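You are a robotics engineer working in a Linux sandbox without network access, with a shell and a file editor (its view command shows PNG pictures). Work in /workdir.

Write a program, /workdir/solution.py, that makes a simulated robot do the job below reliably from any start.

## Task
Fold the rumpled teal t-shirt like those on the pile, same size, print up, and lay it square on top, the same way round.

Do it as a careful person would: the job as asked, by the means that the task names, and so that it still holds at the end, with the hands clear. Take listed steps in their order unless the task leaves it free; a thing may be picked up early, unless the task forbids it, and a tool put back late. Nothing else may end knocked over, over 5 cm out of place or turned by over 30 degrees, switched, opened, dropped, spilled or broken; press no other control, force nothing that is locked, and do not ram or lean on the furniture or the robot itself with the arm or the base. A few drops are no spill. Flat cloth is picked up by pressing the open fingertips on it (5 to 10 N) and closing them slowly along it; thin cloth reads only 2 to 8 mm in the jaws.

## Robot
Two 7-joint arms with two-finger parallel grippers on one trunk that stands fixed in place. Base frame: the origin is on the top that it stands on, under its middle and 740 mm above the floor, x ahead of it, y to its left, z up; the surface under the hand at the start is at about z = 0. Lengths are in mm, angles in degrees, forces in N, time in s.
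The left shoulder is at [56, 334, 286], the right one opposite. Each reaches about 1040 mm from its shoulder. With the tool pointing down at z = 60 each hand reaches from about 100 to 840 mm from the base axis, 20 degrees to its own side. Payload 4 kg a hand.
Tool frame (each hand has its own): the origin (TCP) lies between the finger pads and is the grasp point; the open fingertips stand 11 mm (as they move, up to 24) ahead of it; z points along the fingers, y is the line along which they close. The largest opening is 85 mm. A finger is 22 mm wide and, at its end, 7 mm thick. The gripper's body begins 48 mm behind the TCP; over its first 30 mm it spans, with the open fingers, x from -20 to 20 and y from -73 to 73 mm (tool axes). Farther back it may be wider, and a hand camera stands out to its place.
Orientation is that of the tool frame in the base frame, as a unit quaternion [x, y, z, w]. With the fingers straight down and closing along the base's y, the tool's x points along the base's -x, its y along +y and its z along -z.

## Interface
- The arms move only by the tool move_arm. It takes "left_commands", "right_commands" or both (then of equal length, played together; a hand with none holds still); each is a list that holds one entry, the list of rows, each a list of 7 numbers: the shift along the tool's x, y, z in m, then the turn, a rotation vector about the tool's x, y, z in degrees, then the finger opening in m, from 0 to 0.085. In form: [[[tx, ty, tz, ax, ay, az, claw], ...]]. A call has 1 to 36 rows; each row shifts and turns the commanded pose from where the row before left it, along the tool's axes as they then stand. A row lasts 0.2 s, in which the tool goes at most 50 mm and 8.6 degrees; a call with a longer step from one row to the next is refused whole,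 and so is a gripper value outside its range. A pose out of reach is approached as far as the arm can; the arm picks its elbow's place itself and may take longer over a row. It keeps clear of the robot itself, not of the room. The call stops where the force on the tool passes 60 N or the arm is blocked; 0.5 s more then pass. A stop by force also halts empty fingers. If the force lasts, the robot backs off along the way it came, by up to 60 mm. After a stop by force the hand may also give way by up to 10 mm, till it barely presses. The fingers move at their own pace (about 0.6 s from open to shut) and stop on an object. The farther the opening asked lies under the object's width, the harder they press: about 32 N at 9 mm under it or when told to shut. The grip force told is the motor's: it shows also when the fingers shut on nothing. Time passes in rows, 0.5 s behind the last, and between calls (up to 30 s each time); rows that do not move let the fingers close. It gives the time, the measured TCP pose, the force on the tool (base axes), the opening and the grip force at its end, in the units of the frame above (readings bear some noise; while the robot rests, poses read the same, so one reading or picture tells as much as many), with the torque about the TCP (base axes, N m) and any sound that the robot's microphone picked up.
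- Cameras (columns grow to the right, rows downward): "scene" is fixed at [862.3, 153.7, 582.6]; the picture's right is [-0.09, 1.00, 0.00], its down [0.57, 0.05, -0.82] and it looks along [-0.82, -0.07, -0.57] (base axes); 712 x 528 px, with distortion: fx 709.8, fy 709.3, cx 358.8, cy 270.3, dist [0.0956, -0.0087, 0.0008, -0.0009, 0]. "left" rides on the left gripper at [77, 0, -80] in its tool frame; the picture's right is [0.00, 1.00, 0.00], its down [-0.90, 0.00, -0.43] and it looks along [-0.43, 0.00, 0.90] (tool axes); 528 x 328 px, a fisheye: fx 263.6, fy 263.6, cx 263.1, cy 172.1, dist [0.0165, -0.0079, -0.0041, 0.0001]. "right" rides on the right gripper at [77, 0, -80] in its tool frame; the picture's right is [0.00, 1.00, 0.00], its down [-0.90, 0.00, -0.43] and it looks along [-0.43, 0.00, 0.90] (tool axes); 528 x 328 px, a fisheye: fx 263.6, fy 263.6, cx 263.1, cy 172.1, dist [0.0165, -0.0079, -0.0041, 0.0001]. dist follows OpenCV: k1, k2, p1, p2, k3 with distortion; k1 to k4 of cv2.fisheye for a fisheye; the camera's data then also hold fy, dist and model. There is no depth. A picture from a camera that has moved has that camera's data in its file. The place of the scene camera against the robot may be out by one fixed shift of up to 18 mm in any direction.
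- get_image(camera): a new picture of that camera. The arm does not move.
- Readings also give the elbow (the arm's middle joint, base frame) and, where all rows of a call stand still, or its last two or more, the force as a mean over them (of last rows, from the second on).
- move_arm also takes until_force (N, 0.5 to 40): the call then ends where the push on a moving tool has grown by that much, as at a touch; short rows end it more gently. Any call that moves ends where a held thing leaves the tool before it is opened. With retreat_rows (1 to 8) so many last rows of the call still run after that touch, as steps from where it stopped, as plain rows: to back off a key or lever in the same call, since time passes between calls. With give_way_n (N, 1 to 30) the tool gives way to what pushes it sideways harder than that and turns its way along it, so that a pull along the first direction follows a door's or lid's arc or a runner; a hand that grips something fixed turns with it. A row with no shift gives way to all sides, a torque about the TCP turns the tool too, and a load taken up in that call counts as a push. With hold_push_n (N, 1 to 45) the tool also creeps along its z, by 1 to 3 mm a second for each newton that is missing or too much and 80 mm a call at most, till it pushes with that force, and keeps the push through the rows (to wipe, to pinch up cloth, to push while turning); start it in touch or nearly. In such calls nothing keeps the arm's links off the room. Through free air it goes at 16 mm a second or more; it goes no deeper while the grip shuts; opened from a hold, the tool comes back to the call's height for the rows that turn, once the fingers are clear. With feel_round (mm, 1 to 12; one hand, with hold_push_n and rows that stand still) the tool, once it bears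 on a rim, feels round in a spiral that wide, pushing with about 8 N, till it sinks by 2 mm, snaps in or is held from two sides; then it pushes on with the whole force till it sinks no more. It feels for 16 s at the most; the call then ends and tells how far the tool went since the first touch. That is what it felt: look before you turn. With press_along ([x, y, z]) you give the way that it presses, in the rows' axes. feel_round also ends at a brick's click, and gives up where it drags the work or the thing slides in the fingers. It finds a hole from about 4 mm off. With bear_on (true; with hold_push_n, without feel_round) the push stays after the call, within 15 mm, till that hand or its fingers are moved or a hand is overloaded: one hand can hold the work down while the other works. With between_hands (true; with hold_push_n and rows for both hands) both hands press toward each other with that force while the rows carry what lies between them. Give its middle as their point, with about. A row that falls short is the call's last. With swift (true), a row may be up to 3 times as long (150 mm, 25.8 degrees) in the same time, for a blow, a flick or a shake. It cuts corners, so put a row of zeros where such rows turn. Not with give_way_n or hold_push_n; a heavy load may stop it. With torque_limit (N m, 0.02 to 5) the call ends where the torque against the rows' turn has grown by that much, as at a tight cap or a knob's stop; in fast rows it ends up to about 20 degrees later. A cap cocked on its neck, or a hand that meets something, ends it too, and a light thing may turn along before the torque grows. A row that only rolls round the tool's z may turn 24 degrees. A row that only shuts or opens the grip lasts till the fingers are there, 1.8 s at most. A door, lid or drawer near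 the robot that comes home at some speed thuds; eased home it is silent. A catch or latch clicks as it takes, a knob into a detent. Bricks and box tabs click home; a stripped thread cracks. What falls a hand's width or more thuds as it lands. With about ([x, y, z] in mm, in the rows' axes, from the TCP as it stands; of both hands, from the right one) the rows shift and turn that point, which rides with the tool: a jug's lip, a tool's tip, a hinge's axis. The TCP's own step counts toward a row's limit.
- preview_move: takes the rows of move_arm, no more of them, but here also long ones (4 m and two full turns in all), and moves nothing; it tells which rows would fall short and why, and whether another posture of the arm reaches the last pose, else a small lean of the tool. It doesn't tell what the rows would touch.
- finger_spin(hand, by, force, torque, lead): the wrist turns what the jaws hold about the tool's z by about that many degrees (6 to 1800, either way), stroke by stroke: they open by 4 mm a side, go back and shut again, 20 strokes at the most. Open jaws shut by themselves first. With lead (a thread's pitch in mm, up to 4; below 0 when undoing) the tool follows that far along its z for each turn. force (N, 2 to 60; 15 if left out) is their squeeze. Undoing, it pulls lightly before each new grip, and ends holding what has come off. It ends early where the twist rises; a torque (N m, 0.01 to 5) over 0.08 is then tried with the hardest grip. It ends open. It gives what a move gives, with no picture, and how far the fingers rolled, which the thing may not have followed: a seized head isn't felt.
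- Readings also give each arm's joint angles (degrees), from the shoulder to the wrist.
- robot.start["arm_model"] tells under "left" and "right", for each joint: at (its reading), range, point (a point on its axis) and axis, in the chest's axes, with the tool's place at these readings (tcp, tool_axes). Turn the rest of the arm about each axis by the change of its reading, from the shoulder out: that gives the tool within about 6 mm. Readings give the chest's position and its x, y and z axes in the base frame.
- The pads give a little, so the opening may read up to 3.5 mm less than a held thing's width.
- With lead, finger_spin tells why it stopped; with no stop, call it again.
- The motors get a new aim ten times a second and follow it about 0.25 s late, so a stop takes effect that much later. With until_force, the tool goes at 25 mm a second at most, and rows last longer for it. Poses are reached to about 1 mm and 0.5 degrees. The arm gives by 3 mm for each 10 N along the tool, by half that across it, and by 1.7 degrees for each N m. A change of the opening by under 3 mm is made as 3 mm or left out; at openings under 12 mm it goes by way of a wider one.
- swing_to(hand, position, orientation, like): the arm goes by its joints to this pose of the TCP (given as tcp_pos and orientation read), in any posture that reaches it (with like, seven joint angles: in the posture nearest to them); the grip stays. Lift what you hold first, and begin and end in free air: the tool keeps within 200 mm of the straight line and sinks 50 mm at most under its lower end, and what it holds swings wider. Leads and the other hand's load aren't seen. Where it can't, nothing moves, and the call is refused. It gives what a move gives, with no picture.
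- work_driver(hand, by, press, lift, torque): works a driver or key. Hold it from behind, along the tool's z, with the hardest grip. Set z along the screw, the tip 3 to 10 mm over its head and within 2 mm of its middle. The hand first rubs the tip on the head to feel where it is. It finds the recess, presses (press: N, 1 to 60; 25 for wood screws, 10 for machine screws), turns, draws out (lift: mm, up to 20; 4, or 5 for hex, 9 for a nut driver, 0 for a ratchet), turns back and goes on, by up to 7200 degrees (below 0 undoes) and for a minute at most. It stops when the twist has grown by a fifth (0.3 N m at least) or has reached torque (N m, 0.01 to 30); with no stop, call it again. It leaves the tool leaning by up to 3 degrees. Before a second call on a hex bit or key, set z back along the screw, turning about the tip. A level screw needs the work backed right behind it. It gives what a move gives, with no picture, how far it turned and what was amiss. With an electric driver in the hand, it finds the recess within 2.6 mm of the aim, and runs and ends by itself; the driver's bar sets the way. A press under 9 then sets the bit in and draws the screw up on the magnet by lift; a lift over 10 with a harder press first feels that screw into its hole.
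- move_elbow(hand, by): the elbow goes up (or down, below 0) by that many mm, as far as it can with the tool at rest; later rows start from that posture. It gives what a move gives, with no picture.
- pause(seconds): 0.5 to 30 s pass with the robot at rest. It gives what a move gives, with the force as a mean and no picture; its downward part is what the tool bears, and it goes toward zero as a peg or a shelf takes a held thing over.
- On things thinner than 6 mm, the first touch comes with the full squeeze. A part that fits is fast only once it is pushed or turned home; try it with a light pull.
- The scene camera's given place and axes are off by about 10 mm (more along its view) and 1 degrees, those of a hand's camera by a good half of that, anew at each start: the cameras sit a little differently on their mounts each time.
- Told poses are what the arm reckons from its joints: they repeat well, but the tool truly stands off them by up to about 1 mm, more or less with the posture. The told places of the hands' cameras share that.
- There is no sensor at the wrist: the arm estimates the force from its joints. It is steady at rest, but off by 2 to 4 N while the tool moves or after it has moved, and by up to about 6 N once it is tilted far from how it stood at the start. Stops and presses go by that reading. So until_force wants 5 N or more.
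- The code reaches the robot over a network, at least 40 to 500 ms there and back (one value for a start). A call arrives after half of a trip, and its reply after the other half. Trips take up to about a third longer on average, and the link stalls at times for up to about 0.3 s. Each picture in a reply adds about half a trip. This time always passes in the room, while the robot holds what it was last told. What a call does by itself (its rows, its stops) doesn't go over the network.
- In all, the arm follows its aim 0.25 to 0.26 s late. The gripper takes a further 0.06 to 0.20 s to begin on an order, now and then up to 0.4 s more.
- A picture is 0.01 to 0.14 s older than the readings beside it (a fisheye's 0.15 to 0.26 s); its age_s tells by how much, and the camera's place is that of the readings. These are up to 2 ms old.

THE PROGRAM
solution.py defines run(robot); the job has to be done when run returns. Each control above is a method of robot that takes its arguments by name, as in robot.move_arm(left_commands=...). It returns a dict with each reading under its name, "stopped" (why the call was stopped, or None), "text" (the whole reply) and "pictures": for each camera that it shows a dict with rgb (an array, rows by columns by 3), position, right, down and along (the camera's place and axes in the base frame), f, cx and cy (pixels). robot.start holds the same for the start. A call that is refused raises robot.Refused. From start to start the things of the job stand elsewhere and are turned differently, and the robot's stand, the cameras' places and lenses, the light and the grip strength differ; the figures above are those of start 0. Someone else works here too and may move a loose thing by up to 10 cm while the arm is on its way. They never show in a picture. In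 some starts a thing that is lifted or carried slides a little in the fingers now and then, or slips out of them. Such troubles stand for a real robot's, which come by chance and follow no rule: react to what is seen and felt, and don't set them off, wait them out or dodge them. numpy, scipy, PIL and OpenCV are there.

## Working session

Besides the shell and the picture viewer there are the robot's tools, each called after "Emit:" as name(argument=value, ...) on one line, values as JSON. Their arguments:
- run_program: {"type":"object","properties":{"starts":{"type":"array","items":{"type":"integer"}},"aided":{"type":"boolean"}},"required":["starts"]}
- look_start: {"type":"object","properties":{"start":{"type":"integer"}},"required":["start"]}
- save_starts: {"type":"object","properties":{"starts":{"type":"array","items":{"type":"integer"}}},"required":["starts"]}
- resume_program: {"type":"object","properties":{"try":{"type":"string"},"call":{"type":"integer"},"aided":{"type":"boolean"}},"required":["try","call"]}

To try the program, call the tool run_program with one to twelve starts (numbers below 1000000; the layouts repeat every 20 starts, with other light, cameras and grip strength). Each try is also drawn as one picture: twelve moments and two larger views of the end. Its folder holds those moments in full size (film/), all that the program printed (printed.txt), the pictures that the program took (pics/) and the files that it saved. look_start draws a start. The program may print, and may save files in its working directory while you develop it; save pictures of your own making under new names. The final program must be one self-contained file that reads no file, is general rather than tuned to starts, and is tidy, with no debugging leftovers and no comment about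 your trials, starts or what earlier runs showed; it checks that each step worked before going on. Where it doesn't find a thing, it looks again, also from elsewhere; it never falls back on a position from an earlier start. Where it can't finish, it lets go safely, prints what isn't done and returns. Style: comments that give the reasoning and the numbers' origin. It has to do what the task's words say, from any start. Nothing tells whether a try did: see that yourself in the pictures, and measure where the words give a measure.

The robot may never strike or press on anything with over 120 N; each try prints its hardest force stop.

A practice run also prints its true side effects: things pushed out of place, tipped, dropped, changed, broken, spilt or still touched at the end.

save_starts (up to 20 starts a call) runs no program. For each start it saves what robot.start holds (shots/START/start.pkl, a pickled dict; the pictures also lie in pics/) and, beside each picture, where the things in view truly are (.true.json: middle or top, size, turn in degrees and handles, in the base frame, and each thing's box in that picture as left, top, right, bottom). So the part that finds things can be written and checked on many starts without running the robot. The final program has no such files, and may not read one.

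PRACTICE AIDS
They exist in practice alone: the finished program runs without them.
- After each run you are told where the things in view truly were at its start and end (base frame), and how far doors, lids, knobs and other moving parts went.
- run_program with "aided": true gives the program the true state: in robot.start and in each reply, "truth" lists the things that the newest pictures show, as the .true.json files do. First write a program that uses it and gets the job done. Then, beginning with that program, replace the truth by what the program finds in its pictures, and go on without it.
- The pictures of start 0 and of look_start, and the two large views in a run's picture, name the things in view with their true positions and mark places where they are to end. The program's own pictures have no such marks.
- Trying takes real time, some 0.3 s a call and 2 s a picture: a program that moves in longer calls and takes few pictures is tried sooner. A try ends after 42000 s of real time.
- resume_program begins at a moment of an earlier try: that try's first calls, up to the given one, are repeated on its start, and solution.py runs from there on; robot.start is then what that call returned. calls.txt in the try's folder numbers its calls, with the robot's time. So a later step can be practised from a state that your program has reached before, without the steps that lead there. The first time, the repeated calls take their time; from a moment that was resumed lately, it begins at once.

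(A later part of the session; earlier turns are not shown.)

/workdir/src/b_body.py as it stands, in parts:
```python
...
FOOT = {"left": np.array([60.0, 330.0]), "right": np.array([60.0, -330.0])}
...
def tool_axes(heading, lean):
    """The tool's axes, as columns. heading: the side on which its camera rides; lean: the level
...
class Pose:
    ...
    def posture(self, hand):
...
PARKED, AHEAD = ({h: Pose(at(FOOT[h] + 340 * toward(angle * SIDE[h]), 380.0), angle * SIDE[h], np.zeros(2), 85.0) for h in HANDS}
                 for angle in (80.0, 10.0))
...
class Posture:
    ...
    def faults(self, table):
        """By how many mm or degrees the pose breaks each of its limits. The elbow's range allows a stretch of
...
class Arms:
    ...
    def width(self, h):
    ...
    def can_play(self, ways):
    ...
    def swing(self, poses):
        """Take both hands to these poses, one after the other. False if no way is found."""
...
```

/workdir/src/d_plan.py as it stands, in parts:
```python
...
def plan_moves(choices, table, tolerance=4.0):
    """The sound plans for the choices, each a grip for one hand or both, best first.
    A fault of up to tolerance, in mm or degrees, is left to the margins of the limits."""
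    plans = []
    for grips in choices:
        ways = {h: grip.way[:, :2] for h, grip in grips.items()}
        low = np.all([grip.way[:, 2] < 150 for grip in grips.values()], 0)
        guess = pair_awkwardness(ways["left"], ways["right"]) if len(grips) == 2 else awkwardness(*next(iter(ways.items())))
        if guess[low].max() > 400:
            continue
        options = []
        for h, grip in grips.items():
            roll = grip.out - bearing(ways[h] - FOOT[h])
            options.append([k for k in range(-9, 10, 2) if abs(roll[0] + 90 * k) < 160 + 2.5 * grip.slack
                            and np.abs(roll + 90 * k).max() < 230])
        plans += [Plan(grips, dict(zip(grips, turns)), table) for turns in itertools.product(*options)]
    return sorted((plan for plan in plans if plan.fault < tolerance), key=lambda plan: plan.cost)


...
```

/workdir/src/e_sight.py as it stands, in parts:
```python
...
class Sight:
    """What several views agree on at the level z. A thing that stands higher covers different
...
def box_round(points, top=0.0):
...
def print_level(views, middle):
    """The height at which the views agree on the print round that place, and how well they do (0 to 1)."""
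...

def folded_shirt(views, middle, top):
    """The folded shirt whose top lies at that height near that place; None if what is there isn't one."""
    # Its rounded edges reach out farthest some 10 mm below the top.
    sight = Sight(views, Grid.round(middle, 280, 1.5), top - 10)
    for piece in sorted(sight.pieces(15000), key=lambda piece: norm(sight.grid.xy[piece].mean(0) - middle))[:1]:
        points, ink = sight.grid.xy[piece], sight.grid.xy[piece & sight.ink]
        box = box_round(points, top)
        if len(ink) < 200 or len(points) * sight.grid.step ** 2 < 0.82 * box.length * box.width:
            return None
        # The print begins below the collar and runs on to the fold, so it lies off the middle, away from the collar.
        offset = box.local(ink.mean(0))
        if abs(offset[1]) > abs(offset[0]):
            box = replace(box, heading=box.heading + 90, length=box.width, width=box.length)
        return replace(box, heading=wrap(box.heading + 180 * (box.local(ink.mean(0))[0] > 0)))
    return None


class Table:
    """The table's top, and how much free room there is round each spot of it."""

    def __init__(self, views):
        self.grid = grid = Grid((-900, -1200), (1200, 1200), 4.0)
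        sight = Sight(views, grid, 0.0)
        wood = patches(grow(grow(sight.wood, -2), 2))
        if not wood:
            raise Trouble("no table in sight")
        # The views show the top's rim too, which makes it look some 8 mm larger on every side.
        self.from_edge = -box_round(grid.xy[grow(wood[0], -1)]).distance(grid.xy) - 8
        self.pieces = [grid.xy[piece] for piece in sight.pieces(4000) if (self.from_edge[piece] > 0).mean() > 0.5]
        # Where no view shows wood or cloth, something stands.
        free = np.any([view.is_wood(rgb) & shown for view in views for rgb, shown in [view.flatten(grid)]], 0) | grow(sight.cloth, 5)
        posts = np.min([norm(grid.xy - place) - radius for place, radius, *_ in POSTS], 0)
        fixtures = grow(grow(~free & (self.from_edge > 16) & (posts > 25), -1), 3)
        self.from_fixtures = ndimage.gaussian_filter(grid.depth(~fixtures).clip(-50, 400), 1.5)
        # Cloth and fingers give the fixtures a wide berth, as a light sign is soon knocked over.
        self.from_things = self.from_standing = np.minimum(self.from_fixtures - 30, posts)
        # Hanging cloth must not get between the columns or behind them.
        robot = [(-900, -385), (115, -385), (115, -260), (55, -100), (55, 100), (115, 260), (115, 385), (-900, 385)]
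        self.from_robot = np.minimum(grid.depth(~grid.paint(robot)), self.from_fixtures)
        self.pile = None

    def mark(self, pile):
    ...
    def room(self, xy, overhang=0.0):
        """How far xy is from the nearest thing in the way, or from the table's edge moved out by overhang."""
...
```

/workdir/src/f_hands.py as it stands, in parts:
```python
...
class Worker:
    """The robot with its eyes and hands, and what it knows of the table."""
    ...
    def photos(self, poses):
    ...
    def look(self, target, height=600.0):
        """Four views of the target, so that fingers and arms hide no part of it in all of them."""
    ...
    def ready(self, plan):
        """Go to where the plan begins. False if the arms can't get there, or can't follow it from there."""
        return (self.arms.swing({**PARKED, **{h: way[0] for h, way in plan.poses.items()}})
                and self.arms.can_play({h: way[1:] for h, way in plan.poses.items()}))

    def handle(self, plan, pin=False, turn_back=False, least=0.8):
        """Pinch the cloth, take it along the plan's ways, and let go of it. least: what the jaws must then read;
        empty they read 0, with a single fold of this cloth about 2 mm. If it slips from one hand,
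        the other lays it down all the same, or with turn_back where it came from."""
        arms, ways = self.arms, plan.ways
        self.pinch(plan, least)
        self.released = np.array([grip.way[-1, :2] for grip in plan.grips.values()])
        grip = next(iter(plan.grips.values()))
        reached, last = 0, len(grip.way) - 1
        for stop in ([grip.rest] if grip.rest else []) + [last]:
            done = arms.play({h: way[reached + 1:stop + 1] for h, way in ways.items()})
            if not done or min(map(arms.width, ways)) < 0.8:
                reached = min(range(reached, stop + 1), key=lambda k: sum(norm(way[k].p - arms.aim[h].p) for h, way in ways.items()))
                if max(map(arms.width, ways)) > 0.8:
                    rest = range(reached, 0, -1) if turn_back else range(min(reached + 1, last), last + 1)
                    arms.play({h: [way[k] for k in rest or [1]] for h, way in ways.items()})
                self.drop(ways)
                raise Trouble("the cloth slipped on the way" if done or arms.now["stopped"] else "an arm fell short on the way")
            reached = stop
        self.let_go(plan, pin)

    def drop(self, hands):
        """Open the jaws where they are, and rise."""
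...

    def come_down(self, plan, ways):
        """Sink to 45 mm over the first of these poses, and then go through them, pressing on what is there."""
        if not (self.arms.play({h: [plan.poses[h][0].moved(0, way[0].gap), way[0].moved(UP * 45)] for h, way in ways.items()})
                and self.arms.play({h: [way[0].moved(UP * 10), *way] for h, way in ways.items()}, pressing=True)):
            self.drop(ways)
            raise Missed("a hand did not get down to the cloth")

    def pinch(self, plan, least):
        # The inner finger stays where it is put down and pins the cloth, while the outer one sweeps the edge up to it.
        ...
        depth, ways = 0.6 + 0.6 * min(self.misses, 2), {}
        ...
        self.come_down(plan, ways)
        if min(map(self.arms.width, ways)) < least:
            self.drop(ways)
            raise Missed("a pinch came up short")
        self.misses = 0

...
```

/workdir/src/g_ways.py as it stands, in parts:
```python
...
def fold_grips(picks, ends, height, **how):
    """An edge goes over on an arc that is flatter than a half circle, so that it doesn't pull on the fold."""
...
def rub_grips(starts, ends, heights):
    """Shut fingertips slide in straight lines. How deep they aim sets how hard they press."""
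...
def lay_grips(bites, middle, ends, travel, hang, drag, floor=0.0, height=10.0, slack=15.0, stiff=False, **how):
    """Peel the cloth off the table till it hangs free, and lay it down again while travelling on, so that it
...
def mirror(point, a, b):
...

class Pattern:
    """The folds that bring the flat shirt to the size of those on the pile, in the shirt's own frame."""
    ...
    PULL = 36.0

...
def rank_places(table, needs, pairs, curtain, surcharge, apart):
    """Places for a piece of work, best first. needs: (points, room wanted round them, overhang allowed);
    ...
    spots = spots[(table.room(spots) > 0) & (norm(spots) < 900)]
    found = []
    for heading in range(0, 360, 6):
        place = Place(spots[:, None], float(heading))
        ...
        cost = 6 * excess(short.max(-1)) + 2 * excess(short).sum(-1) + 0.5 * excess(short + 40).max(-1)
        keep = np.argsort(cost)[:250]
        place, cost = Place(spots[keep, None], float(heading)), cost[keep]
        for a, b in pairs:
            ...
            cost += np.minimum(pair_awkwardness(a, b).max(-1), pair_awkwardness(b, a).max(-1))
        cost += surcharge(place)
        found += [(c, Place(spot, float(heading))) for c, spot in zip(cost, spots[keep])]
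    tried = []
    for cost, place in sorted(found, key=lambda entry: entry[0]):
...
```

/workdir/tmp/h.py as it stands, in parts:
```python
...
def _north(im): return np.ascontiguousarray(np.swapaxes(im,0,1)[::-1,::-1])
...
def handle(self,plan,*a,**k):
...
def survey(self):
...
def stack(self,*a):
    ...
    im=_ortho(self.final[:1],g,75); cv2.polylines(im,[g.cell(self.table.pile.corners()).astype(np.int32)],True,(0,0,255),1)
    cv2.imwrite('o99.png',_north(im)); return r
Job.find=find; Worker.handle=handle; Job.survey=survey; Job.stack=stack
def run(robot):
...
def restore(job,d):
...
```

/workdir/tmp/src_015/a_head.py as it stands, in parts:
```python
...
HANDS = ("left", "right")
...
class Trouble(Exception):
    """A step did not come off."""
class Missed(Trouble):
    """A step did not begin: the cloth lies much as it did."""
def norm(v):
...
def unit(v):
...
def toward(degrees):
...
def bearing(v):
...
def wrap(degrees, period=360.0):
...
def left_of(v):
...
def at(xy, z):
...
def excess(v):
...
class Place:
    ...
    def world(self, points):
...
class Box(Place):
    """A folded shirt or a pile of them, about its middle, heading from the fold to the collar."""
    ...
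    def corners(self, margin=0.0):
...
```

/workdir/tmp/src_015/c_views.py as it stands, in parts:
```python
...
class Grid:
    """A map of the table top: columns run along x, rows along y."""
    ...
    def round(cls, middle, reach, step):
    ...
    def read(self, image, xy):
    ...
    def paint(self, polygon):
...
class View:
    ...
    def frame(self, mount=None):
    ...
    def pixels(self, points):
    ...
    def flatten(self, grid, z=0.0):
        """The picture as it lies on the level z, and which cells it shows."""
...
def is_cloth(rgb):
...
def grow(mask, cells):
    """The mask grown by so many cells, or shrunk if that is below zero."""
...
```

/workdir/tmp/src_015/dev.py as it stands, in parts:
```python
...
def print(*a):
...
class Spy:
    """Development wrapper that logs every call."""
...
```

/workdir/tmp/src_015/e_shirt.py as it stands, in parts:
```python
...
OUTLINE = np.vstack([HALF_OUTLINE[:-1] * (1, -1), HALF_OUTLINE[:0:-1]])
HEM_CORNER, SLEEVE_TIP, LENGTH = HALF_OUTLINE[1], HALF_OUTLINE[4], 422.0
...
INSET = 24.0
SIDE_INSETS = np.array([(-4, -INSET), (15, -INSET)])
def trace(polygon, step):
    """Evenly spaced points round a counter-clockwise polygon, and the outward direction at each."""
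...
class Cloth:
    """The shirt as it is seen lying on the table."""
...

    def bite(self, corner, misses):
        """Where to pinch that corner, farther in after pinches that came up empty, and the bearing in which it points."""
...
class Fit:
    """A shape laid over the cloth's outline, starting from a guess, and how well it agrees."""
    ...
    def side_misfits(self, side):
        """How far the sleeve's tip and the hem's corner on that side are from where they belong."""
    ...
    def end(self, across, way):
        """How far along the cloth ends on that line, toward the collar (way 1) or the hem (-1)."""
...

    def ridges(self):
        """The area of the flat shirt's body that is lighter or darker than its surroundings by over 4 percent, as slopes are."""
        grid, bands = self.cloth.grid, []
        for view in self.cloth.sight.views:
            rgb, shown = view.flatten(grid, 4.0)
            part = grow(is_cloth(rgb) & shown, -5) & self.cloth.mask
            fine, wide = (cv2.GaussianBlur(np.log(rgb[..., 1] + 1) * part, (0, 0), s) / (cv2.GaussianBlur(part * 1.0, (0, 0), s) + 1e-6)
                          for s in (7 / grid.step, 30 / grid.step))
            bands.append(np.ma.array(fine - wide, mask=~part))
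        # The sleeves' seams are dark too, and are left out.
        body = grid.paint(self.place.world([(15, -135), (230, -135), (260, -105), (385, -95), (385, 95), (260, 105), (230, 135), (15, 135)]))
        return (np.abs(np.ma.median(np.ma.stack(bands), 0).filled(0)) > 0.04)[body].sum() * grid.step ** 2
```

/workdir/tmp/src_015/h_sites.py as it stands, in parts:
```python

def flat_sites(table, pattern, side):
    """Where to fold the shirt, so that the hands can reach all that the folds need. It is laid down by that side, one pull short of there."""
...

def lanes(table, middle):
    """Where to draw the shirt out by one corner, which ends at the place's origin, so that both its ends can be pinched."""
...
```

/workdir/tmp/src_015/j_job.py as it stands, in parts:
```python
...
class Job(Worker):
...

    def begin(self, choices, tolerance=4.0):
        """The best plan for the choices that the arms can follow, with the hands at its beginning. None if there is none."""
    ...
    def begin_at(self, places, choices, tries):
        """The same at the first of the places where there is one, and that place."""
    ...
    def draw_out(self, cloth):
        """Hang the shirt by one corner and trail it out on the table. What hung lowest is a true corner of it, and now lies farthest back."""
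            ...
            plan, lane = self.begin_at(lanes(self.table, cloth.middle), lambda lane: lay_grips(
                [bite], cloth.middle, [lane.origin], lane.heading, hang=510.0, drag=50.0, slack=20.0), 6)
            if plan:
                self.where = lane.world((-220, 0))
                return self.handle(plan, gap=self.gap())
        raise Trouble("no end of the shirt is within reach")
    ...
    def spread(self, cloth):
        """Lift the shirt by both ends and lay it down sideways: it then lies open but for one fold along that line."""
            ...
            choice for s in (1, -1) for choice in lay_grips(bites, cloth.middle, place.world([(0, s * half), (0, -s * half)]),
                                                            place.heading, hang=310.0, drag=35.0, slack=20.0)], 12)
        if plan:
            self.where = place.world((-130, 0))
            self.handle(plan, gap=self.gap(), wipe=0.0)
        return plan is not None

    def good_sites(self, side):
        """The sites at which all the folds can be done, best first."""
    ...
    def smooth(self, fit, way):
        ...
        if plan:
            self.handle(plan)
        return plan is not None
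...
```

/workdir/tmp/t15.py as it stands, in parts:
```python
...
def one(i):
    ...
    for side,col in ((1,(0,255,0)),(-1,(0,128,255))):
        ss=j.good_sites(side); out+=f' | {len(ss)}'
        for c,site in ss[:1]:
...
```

View /workdir/tmp/a.png

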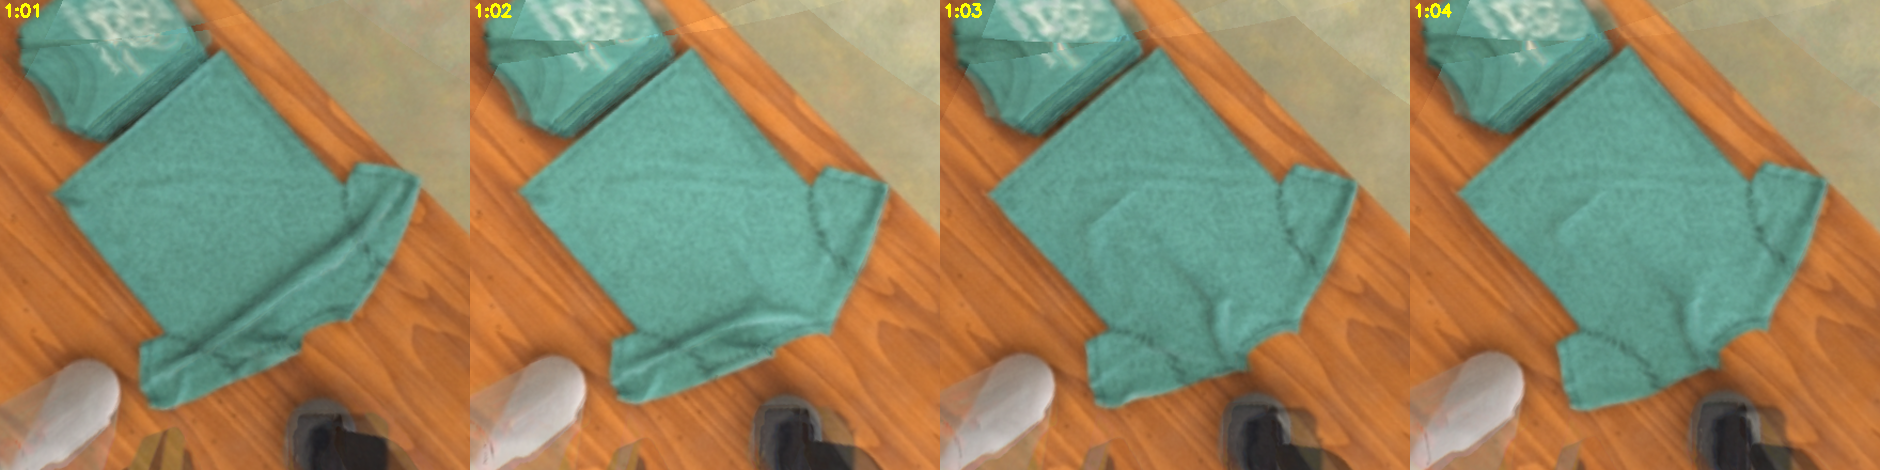

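```bash
cd /workdir; python3 - <<'E'
def sub(f,a,b):
    t=open(f).read(); assert t.count(a)==1,(f,a,t.count(a)); open(f,'w').write(t.replace(a,b))
def cut(f,a,b,new):
    t=open(f).read(); i=t.index(a); j=t.index(b,i) if b else len(t); open(f,'w').write(t[:i]+new+t[j:])

# ridges
cut('src/e_shirt.py','    def ridges(self):',None,'''    def ridges(self):
        """How much of the flat shirt's body is lighter or darker than its surroundings by over 4 percent, as slopes
        are; the middle of the worst ridge; and the direction across that."""
        grid, bands = self.cloth.grid, []

        def blur(image, mm):
            return cv2.GaussianBlur(image * 1.0, (0, 0), mm / grid.step)

        for view in self.cloth.sight.views:
            rgb, shown = view.flatten(grid, 4.0)
            part = grow(is_cloth(rgb) & shown, -5) & self.cloth.mask
            fine, wide = (blur(np.log(rgb[..., 1] + 1) * part, mm) / (blur(part, mm) + 1e-6) for mm in (7, 30))
            bands.append(np.ma.array(fine - wide, mask=~part))
        band = np.ma.median(np.ma.stack(bands), 0).filled(0)
        # The sleeves' seams are dark too, and are left out.
        body = grid.paint(self.place.world([(15, -135), (230, -135), (260, -105), (385, -95), (385, 95), (260, 105), (230, 135), (15, 135)]))
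        down, right = (slope * (body & grow(self.cloth.mask, -7)) for slope in np.gradient(band))
        # Squared as complex numbers, the slopes on a ridge's two flanks add up.
        grain = blur(right ** 2 - down ** 2, 30) + 2j * blur(right * down, 30)
        worst = np.unravel_index(np.argmax(np.abs(grain)), grid.shape)
        return (np.abs(band) > 0.04)[body].sum() * grid.step ** 2, grid.xy[worst], np.degrees(np.angle(grain[worst])) / 2
''')
sub('src/e_shirt.py','''    def bite(self, corner, misses):''','''    def run(self, spot, way):
        """How far the cloth goes on from that spot in that direction."""
        steps = np.arange(0.0, 600, 2)
        return steps[np.argmin(self.grid.read(self.mask * 1.0, spot + steps[:, None] * way) > 0.5)]

    def bite(self, corner, misses):''')

f='src/g_ways.py'
cut(f,'class Pattern:',None,'''def strokes(cloth, ridge, across):
    """Ways to pull a ridge flat, best first: one hand pins the cloth on one side of it, and the other draws the edge on its far side
    outward. A pleat holds up to 40 mm of cloth; once it is out, the lighter finger slides."""
    outward = bearing(ridge - cloth.middle)
    options = []
    for way in across + np.array([0, 20, -20, 180, 200, 160]):
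        ahead, behind = (cloth.run(ridge, s * toward(way)) - 22 for s in (1, -1))
        behind = min(behind, max(100, 220 - ahead))
        if ahead > 0 and behind > 20 and ahead + behind > 150:
            points = ridge + np.outer([ahead, -behind, ahead + 45, -behind], toward(way))
            # Strokes that fan out from the middle gather no cloth between them.
            options.append((ahead + abs(wrap(way - across, 180)) + abs(wrap(way - outward)), rub_grips(points[:2], points[2:], (0.5, -3.0))))
    return [choices for _, choices in sorted(options, key=lambda option: option[0])]


def slides(outline, place, site):
    """Ways to draw a flat shape from one place to another by two spots on its leading side, best first."""
    points, normals = trace(outline, 20.0)
    spots = points - 28 * normals
    spots = spots[spatial.distance.cdist(spots, points).min(1) > 24]
    starts, ends = place.world(spots), site.world(spots)
    way = unit((ends - starts).mean(0))
    for fan in (0.7, 0.35, 1.5):
        pair = [np.argmax(starts @ (way + s * fan * left_of(way))) for s in (1, -1)]
        if norm(starts[pair[0]] - starts[pair[1]]) > 125:
            yield rub_grips(starts[pair], ends[pair], (0.5, 0.5))


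class Pattern:
    """The folds that bring the flat shirt to the size of those on the pile, in the shirt's own frame."""
    # The two hands hold the strip's ends this far from its middle, where the flaps are. There the shoulders end this far along.
    SPREAD, SHOULDER = np.array([68.0, -68.0]), 414.0

    def __init__(self, pile):
        # A fold takes up some 4 mm of the cloth on either side of it. The hem end is a little narrower, so that it hides under the chest.
        self.half_top, self.half_hem = pile.width / 2 + 3, pile.width / 2 - 1
        # Where along the shirt the hem comes to lie. It stays a little short of the shoulders, which must curl round it in the last pinch.
        self.hem = float(np.clip(2 * (LENGTH - pile.length), 380, self.SHOULDER - 14))
        self.length = LENGTH - self.hem / 2 + 3

    def crease(self, side):
        return np.array([0, side * self.half_hem]), np.array([LENGTH, side * self.half_top])

    def outline(self, sides):
        """The outline with these sides folded in."""
        points = trace(OUTLINE, 4.0)[0]
        for side in sides:
            points = points[side * points[:, 1] < np.interp(points[:, 0], (0, LENGTH), (self.half_hem, self.half_top))]
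        return points

    def side_picks(self, side):
        return (np.array([SLEEVE_TIP, HEM_CORNER]) + SIDE_INSETS) * (1, side)

    def side_fold(self, place, side, picks):
        return fold_grips(picks, [place.world(mirror(place.local(pick), *self.crease(side))) for pick in picks], 13.0)

    def hem_fold(self, place, edges=(0, 0)):
        """edges: how far along the strip begins, at the two places where it is held."""
        return fold_grips(place.world(np.column_stack([np.asarray(edges) + INSET, self.SPREAD])),
                          place.world(np.column_stack([np.full(2, self.hem - INSET), self.SPREAD])), 22.0, gap=36.0, wipe=0.0)

    def packet(self, place):
        return Box(place.world((LENGTH - self.length / 2, 0)), place.heading, self.length, 2 * self.half_top - 6, 20.0)

    def carry(self, place, packet, pile, misses=0):
        """The packet is taken by shoulders and hem together, so that no flap can open while it hangs. Laid down
        travelling toward the side where the hem was, it comes to lie print up, with the collar where the hands end."""
        clasp = self.hem - INSET - 5 * misses
        picks = place.world(np.column_stack([np.full(2, clasp), self.SPREAD]))
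        local, gap = packet.local(picks), self.SHOULDER + 10 + 3 * misses - clasp
        # The inner finger stands on some 10 mm of cloth, and the outer one has to reach the table.
        return lay_grips([(pick, packet.heading) for pick in picks], packet.origin, pile.world(local * (1, -1)), pile.heading,
                         hang=packet.length / 2 + local[:, 0].mean(), drag=5.0, floor=pile.top, height=20.0, slack=8.0, stiff=True,
                         gap=gap, wipe=20.0, cant=np.degrees(10.0 / gap))
''')

f='src/h_sites.py'
sub(f,'''        keep = np.argsort(cost)[:250]
''','''        cost += surcharge(place)
        keep = np.argsort(cost)[:250]
''')
sub(f,'''        cost += surcharge(place)
        found +=''','''        found +=''')
cut(f,'def flat_sites(','def lanes(','''def fold_sites(table, pattern, done, surcharge, apart, laid_by=0):
    """Where the hands may reach all that is left to fold once these sides are done. laid_by: the side by which the shirt is brought there."""
    sides = [s for s in (1, -1) if s not in done]
    pairs = [[np.array([pick, mirror(pick, *pattern.crease(s))]) for pick in pattern.side_picks(s)] for s in sides]
    pairs.append([np.array([(along, across) for along in (INSET, pattern.hem / 2, pattern.hem)]) for across in pattern.SPREAD])
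    # The outer finger comes down beside each edge that is pinched, and must find the table there.
    beside = [(along, across) for along in (-15, LENGTH + 10) for across in pattern.SPREAD]
    beside += [(corner + (0, 15)) * (1, s) for corner in (SLEEVE_TIP, HEM_CORNER) for s in sides]
    needs = [(trace(pattern.outline(done), 45.0)[0], 8, 20), (np.array([(80, 0), (195, 0), (310, 0)]), 100, 20), (np.array(beside), 15, 0)]
    curtain = np.array([(-30, 310), (100, 310), (230, 310), (360, 310)]) * (1, -laid_by)
    if laid_by:
        needs.append((np.array([SLEEVE_TIP + (-30, 45), SLEEVE_TIP + (-90, 20), HEM_CORNER + (-25, 50)]) * (1, -laid_by), 5, 100))
    # The packet turns over on its way to the pile; beyond that, the wrists can't turn it far.
    return rank_places(table, needs, pairs, curtain if laid_by else curtain[1:3],
                       lambda place: surcharge(place) + 2 * excess(abs(wrap(place.heading - table.pile.heading - 180)) - 70), apart)


def site_cost(site, done, table, pattern):
    """How hard the folds that are left and the carry would be for a shirt lying there; infinite if none of them can come next."""
    def cost(choices):
        return min((plan.cost for plan in plan_moves(choices, table)), default=np.inf)

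    sides = [cost(pattern.side_fold(site, s, site.world(pattern.side_picks(s)))) for s in (1, -1) if s not in done]
    if sides and min(sides) == np.inf:
        return np.inf
    last = cost(pattern.hem_fold(site))
    if last < np.inf:
        last += cost(pattern.carry(site, pattern.packet(site), table.pile))
    # A later step that is out of reach takes one more slide.
    return np.minimum([*sides, last], 50.0).sum() if sides else last


''')
sub('src/d_plan.py','''        if guess[low].max() > 400:
''','''        if guess[low].max() > 400 or any(h in ways and norm(ways[h][0] - spot) < 20 for h, spot in table.shunned):
''')
sub('src/e_sight.py','''        self.pile = None
''','''        # shunned: the hands and spots at which a hand has failed to take hold.
        self.pile, self.shunned = None, []
''')
f='src/f_hands.py'
sub(f,'''            self.drop(ways)
            raise Missed("a hand did not get down to the cloth")''','''            self.shun(plan, [h for h in ways if h + " hand" in self.arms.now["text"]] or ways)
            self.drop(ways)
            raise Missed("a hand did not get down to the cloth")''')
sub(f,'''        if min(map(self.arms.width, ways)) < least:
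            self.drop(ways)
''','''        empty = [h for h in ways if self.arms.width(h) < least]
        if empty:
            self.shun(plan, empty if self.misses > 2 else [])
            self.drop(ways)
''')
sub(f,'''    def come_down(self''','''    def shun(self, plan, hands):
        self.table.shunned += [(h, plan.grips[h].way[0, :2]) for h in hands]

    def come_down(self''')
sub(f,'''arms.can_play({h: way[1:] for''','''arms.can_play({h: way[1:] for''')

f='src/j_job.py'
cut(f,'        found = []\n        for piece in self.table.pieces','    def begin(self','''        found = [entry for piece in self.table.pieces for entry in [folded_shirt(views, piece.mean(0))] if entry[1] is not None]
        if not found:
            raise Trouble("no pile of folded shirts in sight")
        self.table.mark(max(found, key=lambda entry: entry[0])[1])
        others = [piece for piece in self.table.pieces if self.table.pile.distance(piece.mean(0)) > 0]
        if not others:
            raise Trouble("no rumpled shirt in sight")
        self.where = others[0].mean(0)
        self.measure_pile()
        self.pattern = Pattern(self.table.pile)

    def measure_pile(self):
        """Look at the pile from near by. Gives the views."""
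        views = self.look(self.table.pile.origin, 480.0)
        self.note_pile(folded_shirt(views, self.table.pile.origin)[1], 30.0, 0.0)
        return views

    def note_pile(self, box, tolerance, least):
        """Take the box for the pile if it is of the pile's size, and so not run together with other cloth, and has moved by at least so much."""
        pile = self.table.pile
        if box is not None and max(abs(box.length - pile.length), abs(box.width - pile.width)) < tolerance:
            if norm(box.corners() - pile.corners()).max() > least:
                print('PILE', box)
                self.table.mark(box)
                self.sites = {}

    def find(self, level=4.0):
        """Look at the shirt, and whether the pile is still in its place."""
        for _ in range(3):
            views = self.look(self.where)
            self.note_pile(folded_shirt(views, self.table.pile.origin, self.table.pile.top)[1], 12.0, 20.0)
            sight = Sight(views, Grid.round(self.where, 560, 2.0), level, self.table.pile)
            pieces = [piece for piece in sight.pieces(2500) if (self.table.room(sight.grid.xy[piece]) > -10).mean() > 0.3]
            if not pieces:
                continue
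            cloth, aimed = Cloth(sight, pieces[0]), self.where
            self.where = cloth.middle
            if norm(cloth.middle - aimed) < 170:
                return cloth
        raise Trouble("the shirt is not to be seen")

''')
sub(f,'''hang=510.0, drag=50.0, slack=20.0), 6)''','''hang=510.0, drag=50.0, slack=20.0, gap=self.gap()), 6)''')
sub(f,'return self.handle(plan, gap=self.gap())','return self.handle(plan)')
sub(f,'hang=310.0, drag=35.0, slack=20.0)], 12)','hang=310.0, drag=35.0, slack=20.0, gap=self.gap(), wipe=0.0)], 12)')
sub(f,'self.handle(plan, gap=self.gap(), wipe=0.0)','self.handle(plan)')
cut(f,'    def good_sites(self',None,'''    def rated(self, sites, done):
        """The first few sites at which the next fold can be done, best first."""
        found = []
        for cost, site in itertools.islice(sites, 16):
            key = (*site.origin, site.heading, *done)
            if key not in self.sites:
                self.sites[key] = site_cost(site, done, self.table, self.pattern)
            if np.isfinite(self.sites[key]):
                found.append((cost + 6 * self.sites[key], site))
            if len(found) == 7:
                break
        return sorted(found, key=lambda entry: entry[0])

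    def lay_flat(self, cloth, fit, side, to):
        """Lift the shirt by the sleeve and the hem of one side and trail it out where it is to be folded, with
        those corners on the side 'to' of it. If that is its other side, it has been turned over."""
        bites = [(pick, fit.place.heading + 90 * side) for pick in fit.side_picks(side)]
        if min(self.table.room(pick + 40 * toward(out)) for pick, out in bites) < 0:
            return False
        ends = self.pattern.side_picks(to)
        sites = self.rated(fold_sites(self.table, self.pattern, [], lambda place: 0.0, 45.0, to), [])
        plan, site = self.begin_at(sites, lambda site: lay_grips(
            bites, cloth.middle, site.world(ends), site.heading + 90 * to, hang=SLEEVE_TIP[1] + abs(ends[:, 1].mean()) + 10,
            drag=60.0, gap=self.gap(), wipe=12.0), 7)
        if plan:
            self.where = site.world((LENGTH / 2, 0))
            self.handle(plan)
        return plan is not None

    def rub_any(self, options):
        """Do the first of these rubs that the arms can. False if there is none."""
        plan = next(filter(None, map(self.begin, options)), None)
        if plan:
            self.rub(plan)
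        return plan is not None

    def open_up(self):
        """Work the shirt open till it lies flat and smooth, print down."""
        stroked = 0
        for _ in range(30):
            cloth = self.find()
            fit = cloth.fit(OUTLINE)[0]
            print_up = len(cloth.ink) * cloth.grid.step ** 2 > 500
            misfits = {s: fit.side_misfits(s) for s in (1, -1)}
            whole = fit.stray < 2000 and fit.missing < 9000 and all(sleeve < 45 and hem < 26 for sleeve, hem in misfits.values())
            print('fit', round(fit.score), fit.place, 'stray', fit.stray, 'missing', fit.missing, np.round(list(misfits.values())).tolist(), print_up, 'area', cloth.area, 'len', norm(np.subtract(*cloth.ends())), 'ridges', fit.ridges()[0] if fit.score > 900 else '')
            try:
                if whole and not print_up:
                    area, ridge, across = fit.ridges()
                    # A pleat shows as a ridge; cloth that is missing without one is folded under.
                    if area < 2500 + 900 * stroked and fit.missing < 2500:
                        return fit
                    if area > 2500 and stroked < 5 and self.rub_any(strokes(cloth, ridge, across)):
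                        stroked += 1
                        continue
                stroked = 0
                # The corners that were last held may have a tuck in them, which a pinch there would keep.
                sides = sorted((s for s in misfits if fit.score > 330 and misfits[s].max() < 52),
                               key=lambda s: misfits[s].sum() + 40 * np.all(norm(fit.side_picks(s)[:, None] - self.released).min(1, initial=999) < 50))
                if any(self.lay_flat(cloth, fit, s, s * turn) for turn in ((-1, 1) if print_up else (1, -1)) for s in sides):
                    continue
                if len(self.released) != 1 or norm(np.subtract(*cloth.ends())) < 440 or not self.spread(cloth):
                    self.draw_out(cloth)
            except Trouble as trouble:
                print(trouble)
        raise Trouble("the shirt would not lie flat")

    def slide(self, fit, done):
        """Slide the shirt a little way, to where the hands can reach its next fold. Gives its new place."""
        marks = np.array([(0, 150), (0, -150), (LENGTH, 150), (LENGTH, -150)])

        def distance(place):
            moved = norm(place.world(marks) - fit.place.world(marks)).max(-1)
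            return 0.7 * moved + 5 * excess(moved - 150) + 10 * excess(25 - moved)

        for _, site in self.rated(fold_sites(self.table, self.pattern, done, distance, 24.0), done):
            if self.rub_any(slides(self.pattern.outline(done), fit.place, site)):
                return site
        raise Trouble("the hands can't reach the next fold")

    def fold(self, fit):
        """Fold in both sides, then the hem up to the shoulders. Gives the shirt's place."""
        pattern, done = self.pattern, []
        for _ in range(10):
            place, plan = fit.place, None
            try:
                for side in (s for s in (1, -1) if s not in done):
                    plan = self.begin(pattern.side_fold(place, side, fit.side_picks(side)), 6.0)
                    if plan:
                        self.handle(plan)
                        done.append(side)
                        break
                if not plan and len(done) == 2 and plan_moves(pattern.carry(place, pattern.packet(place), self.table.pile), self.table):
                    plan = self.begin(pattern.hem_fold(place, [fit.end(across, -1) for across in pattern.SPREAD]), 6.0)
                    if plan:
                        self.handle(plan, pin=True, least=1.5)
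                        return place
                if not plan:
                    place = self.slide(fit, done)
            except Missed as missed:
                print(missed)
            self.where = place.world((LENGTH / 2, 0))
            fit = Fit(self.find(), pattern.outline(done), place)
            print('fold', done, round(fit.score), fit.place, 'stray', fit.stray, 'missing', fit.missing)
            if fit.stray > 1500 or fit.missing > 4000:
                raise Trouble("a side fold is not straight")
        raise Trouble("the folds did not come off")

    def stack(self, place):
        """Carry the packet to the pile."""
        pattern = self.pattern
        self.measure_pile()
        for _ in range(3):
            self.where = pattern.packet(place).origin
            local = place.local(self.find(10.0).edge)
            low, high = np.percentile(local, (4, 96), axis=0)
            packet = Box(place.world((low + high) / 2), place.heading, *(high - low), 20.0)
            print('packet', packet, local.min(0), local.max(0), 'hem', pattern.hem)
            if max(abs(packet.length - self.table.pile.length), abs(packet.width - self.table.pile.width)) > 20:
                raise Trouble("the folded shirt is not of the pile's size")
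            plan = self.begin(pattern.carry(place, packet, self.table.pile, self.misses), 10.0)
            if plan is None:
                raise Trouble("the hands can't carry the folded shirt to the pile")
            try:
                # The hem alone reads 3 mm, with the shoulders 5 or more.
                self.handle(plan, pin=True, turn_back=True, least=3.8)
                self.final = self.look(self.table.pile.origin, 480.0)
                return
            except Missed as missed:
                print(missed)
        raise Trouble("the folded shirt can't be picked up")

    def do(self):
        self.survey()
        for _ in range(2):
            fit = self.open_up()
            try:
                return self.stack(self.fold(fit))
            except Trouble as trouble:
                print(trouble)
        raise Trouble("the shirt is not folded")


def run(robot):
    job = Job(robot)
    try:
        job.do()
    except Trouble as trouble:
        print("Not done:", trouble)
    job.arms.swing(PARKED)
''')
f='src/e_sight.py'
cut(f,'def folded_shirt(','class Table:','''def folded_shirt(views, middle, top=None):
    """How well the views agree on a print near that place, and the folded shirt that bears it; None if what is there isn't one."""
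    top, agreement = print_level(views, middle) if top is None else (top, 1.0)
    # Its rounded edges reach out farthest some 10 mm below the top.
    sight = Sight(views, Grid.round(middle, 280, 1.5), top - 10)
    for piece in sorted(sight.pieces(15000), key=lambda piece: norm(sight.grid.xy[piece].mean(0) - middle))[:1]:
        points, ink = sight.grid.xy[piece], sight.grid.xy[piece & sight.ink]
        box = box_round(points, top)
        if len(ink) < 200 or len(points) * sight.grid.step ** 2 < 0.82 * box.length * box.width or box.distance(middle) > 20:
            break
        # The print begins below the collar and runs on to the fold, so it lies off the middle, away from the collar.
        offset = box.local(ink.mean(0))
        if abs(offset[1]) > abs(offset[0]):
            box = replace(box, heading=box.heading + 90, length=box.width, width=box.length)
        return agreement, replace(box, heading=wrap(box.heading + 180 * (box.local(ink.mean(0))[0] > 0)))
    return agreement, None


''')
E
python3 - <<'E'
t=open('/workdir/dev/hook.py').read()
t=t.replace("Job.find=find;","""_rub=Worker.rub
def rub(self,plan):
    import sys
    print('HANDLE',{'open_up':'stroke'}.get(sys._getframe(2).f_code.co_name,sys._getframe(2).f_code.co_name),'call',self.robot.n,round(plan.cost,1),round(plan.fault,1),{h:(g.way[0,:2].round().tolist(),g.way[-1].round().tolist()) for h,g in plan.grips.items()})
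    return _rub(self,plan)
def oblique(self):
    # side views of the finished pile, for the record only
    c=self.table.pile.origin
    for h in HANDS:
      for turn in (0,25,-25):
        b=bearing(c-FOOT[h])+turn; lean=toward(b)*62; ax=tool_axes(b,lean); p=at(c-toward(b)*270,230.)-ax@np.array([77.,0,-80])
        pose=Pose(p,b,lean,85.)
        if pose.posture(h).faults(self.table).max()<3 and self.arms.swing({**PARKED,h:pose}):
            v=self.photos({h:pose})[0]; u,w,_=v.pixels(at(c,60.)); M=np.array([[1,0,130-u],[0,1,80-w]],float)*2.4
            cv2.imwrite(f'side_{h}.png',cv2.warpAffine(v.picture['rgb'][...,::-1].copy(),M,(624,384),flags=cv2.INTER_CUBIC)); break
Worker.rub=rub; Job.find=find;""")
t=t.replace("cv2.imwrite('o99.png',_north(im)); return r","cv2.imwrite('o99.png',_north(im)); _pickle.dump([(v.hand,v.picture) for v in self.final],open('final.pkl','wb')); oblique(self); return r")
open('/workdir/dev/hook.py','w').write(t)
E
cat > dev/x1.py <<'E'
def run(robot):
  try:
    job=Job(Spy(robot)); restore(job,'015_start1'); job.where=np.array([300.,120.]); job.measure_pile(); job.pattern=Pattern(job.table.pile)
    job.stack(job.fold(job.open_up()))
  except Trouble as t: print(t)
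  except Exception: print(_tb.format_exc()); raise
E
cat dev/hook.py dev/common.py dev/x1.py > tmp/h.py; bash tmp/mk.sh tmp/h.py
sed -i 's/ss=j.good_sites(side)/ss=j.rated(S.fold_sites(T,j.pattern,[],lambda p:0.,45.,side),[])/' tmp/t15.py
export OMP_NUM_THREADS=1; time python3 tmp/t15.py 1 9 13 6
```

```text
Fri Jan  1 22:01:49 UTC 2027Traceback (most recent call last):
  File "<stdin>", line 114, in <module>
  File "<stdin>", line 2, in sub
AssertionError: ('src/h_sites.py', '        keep = np.argsort(cost)[:250]\n', 0)
multiprocessing.pool.RemoteTraceback: 
"""
Traceback (most recent call last):
  File "/workdir/tmp/t15.py", line 13, in one
    ss=j.rated(S.fold_sites(T,j.pattern,[],lambda p:0.,45.,side),[]); out+=f' | {len(ss)}'
       ^^^^^^^
AttributeError: 'Job' object has no attribute 'rated'
"""

The above exception was the direct cause of the following exception:

Traceback (most recent call last):
  File "/workdir/tmp/t15.py", line 20, in <module>
    R=Pool(2).map(one,[int(a) for a in sys.argv[1:]] or range(20),1); print('\n'.join(r[1] for r in R)); ims=[r[0] for r in R]
AttributeError: 'Job' object has no attribute 'rated'

real	0m2.670s
user	0m4.004s
sys	0m0.373s
```

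```bash
cd /workdir; grep -n 'argsort\|def rank_places\|def flat_sites\|surcharge' src/*.py | cut -c1-160; ls /tmp/bash_jobs.$UID/ | tail -3; ls /tmp/bash_jobs.$UID/$(ls -t /tmp/bash_jobs.$UID/ | sed -n 2p)
```

```text
src/h_sites.py:3:def flat_sites(table, pattern, side):
73b131045311
b87d5aeeb567
pid
rc
stderr
stdout
waiter
```

```bash
cd /workdir; grep -n '^def \|^class ' src/g_ways.py tmp/src_015/g_ways.py src/h_sites.py
```

```text
src/g_ways.py:5:def fold_grips(picks, ends, height, **how):
src/g_ways.py:15:def rub_grips(starts, ends, heights):
src/g_ways.py:21:def clear_of_columns(xy):
src/g_ways.py:28:def lay_grips(bites, middle, ends, travel, hang, drag, floor=0.0, height=10.0, slack=15.0, stiff=False, **how):
src/g_ways.py:65:def mirror(point, a, b):
src/g_ways.py:70:def strokes(cloth, ridge, across):
src/g_ways.py:85:def slides(outline, place, site):
src/g_ways.py:98:class Pattern:
tmp/src_015/g_ways.py:5:def fold_grips(picks, ends, height):
tmp/src_015/g_ways.py:15:def clear_of_columns(xy):
tmp/src_015/g_ways.py:22:def lay_grips(bites, middle, ends, travel, hang, drag, floor=0.0, height=10.0, slack=15.0, stiff=False):
tmp/src_015/g_ways.py:59:def mirror(point, a, b):
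tmp/src_015/g_ways.py:64:class Pattern:
tmp/src_015/g_ways.py:116:def rank_places(table, needs, pairs, curtain, surcharge, apart):
src/h_sites.py:3:def flat_sites(table, pattern, side):
src/h_sites.py:20:def site_cost(site, table, pattern, tolerance=4.0):
src/h_sites.py:33:def lanes(table, middle):
src/h_sites.py:41:def spreads(table, a, b):
```

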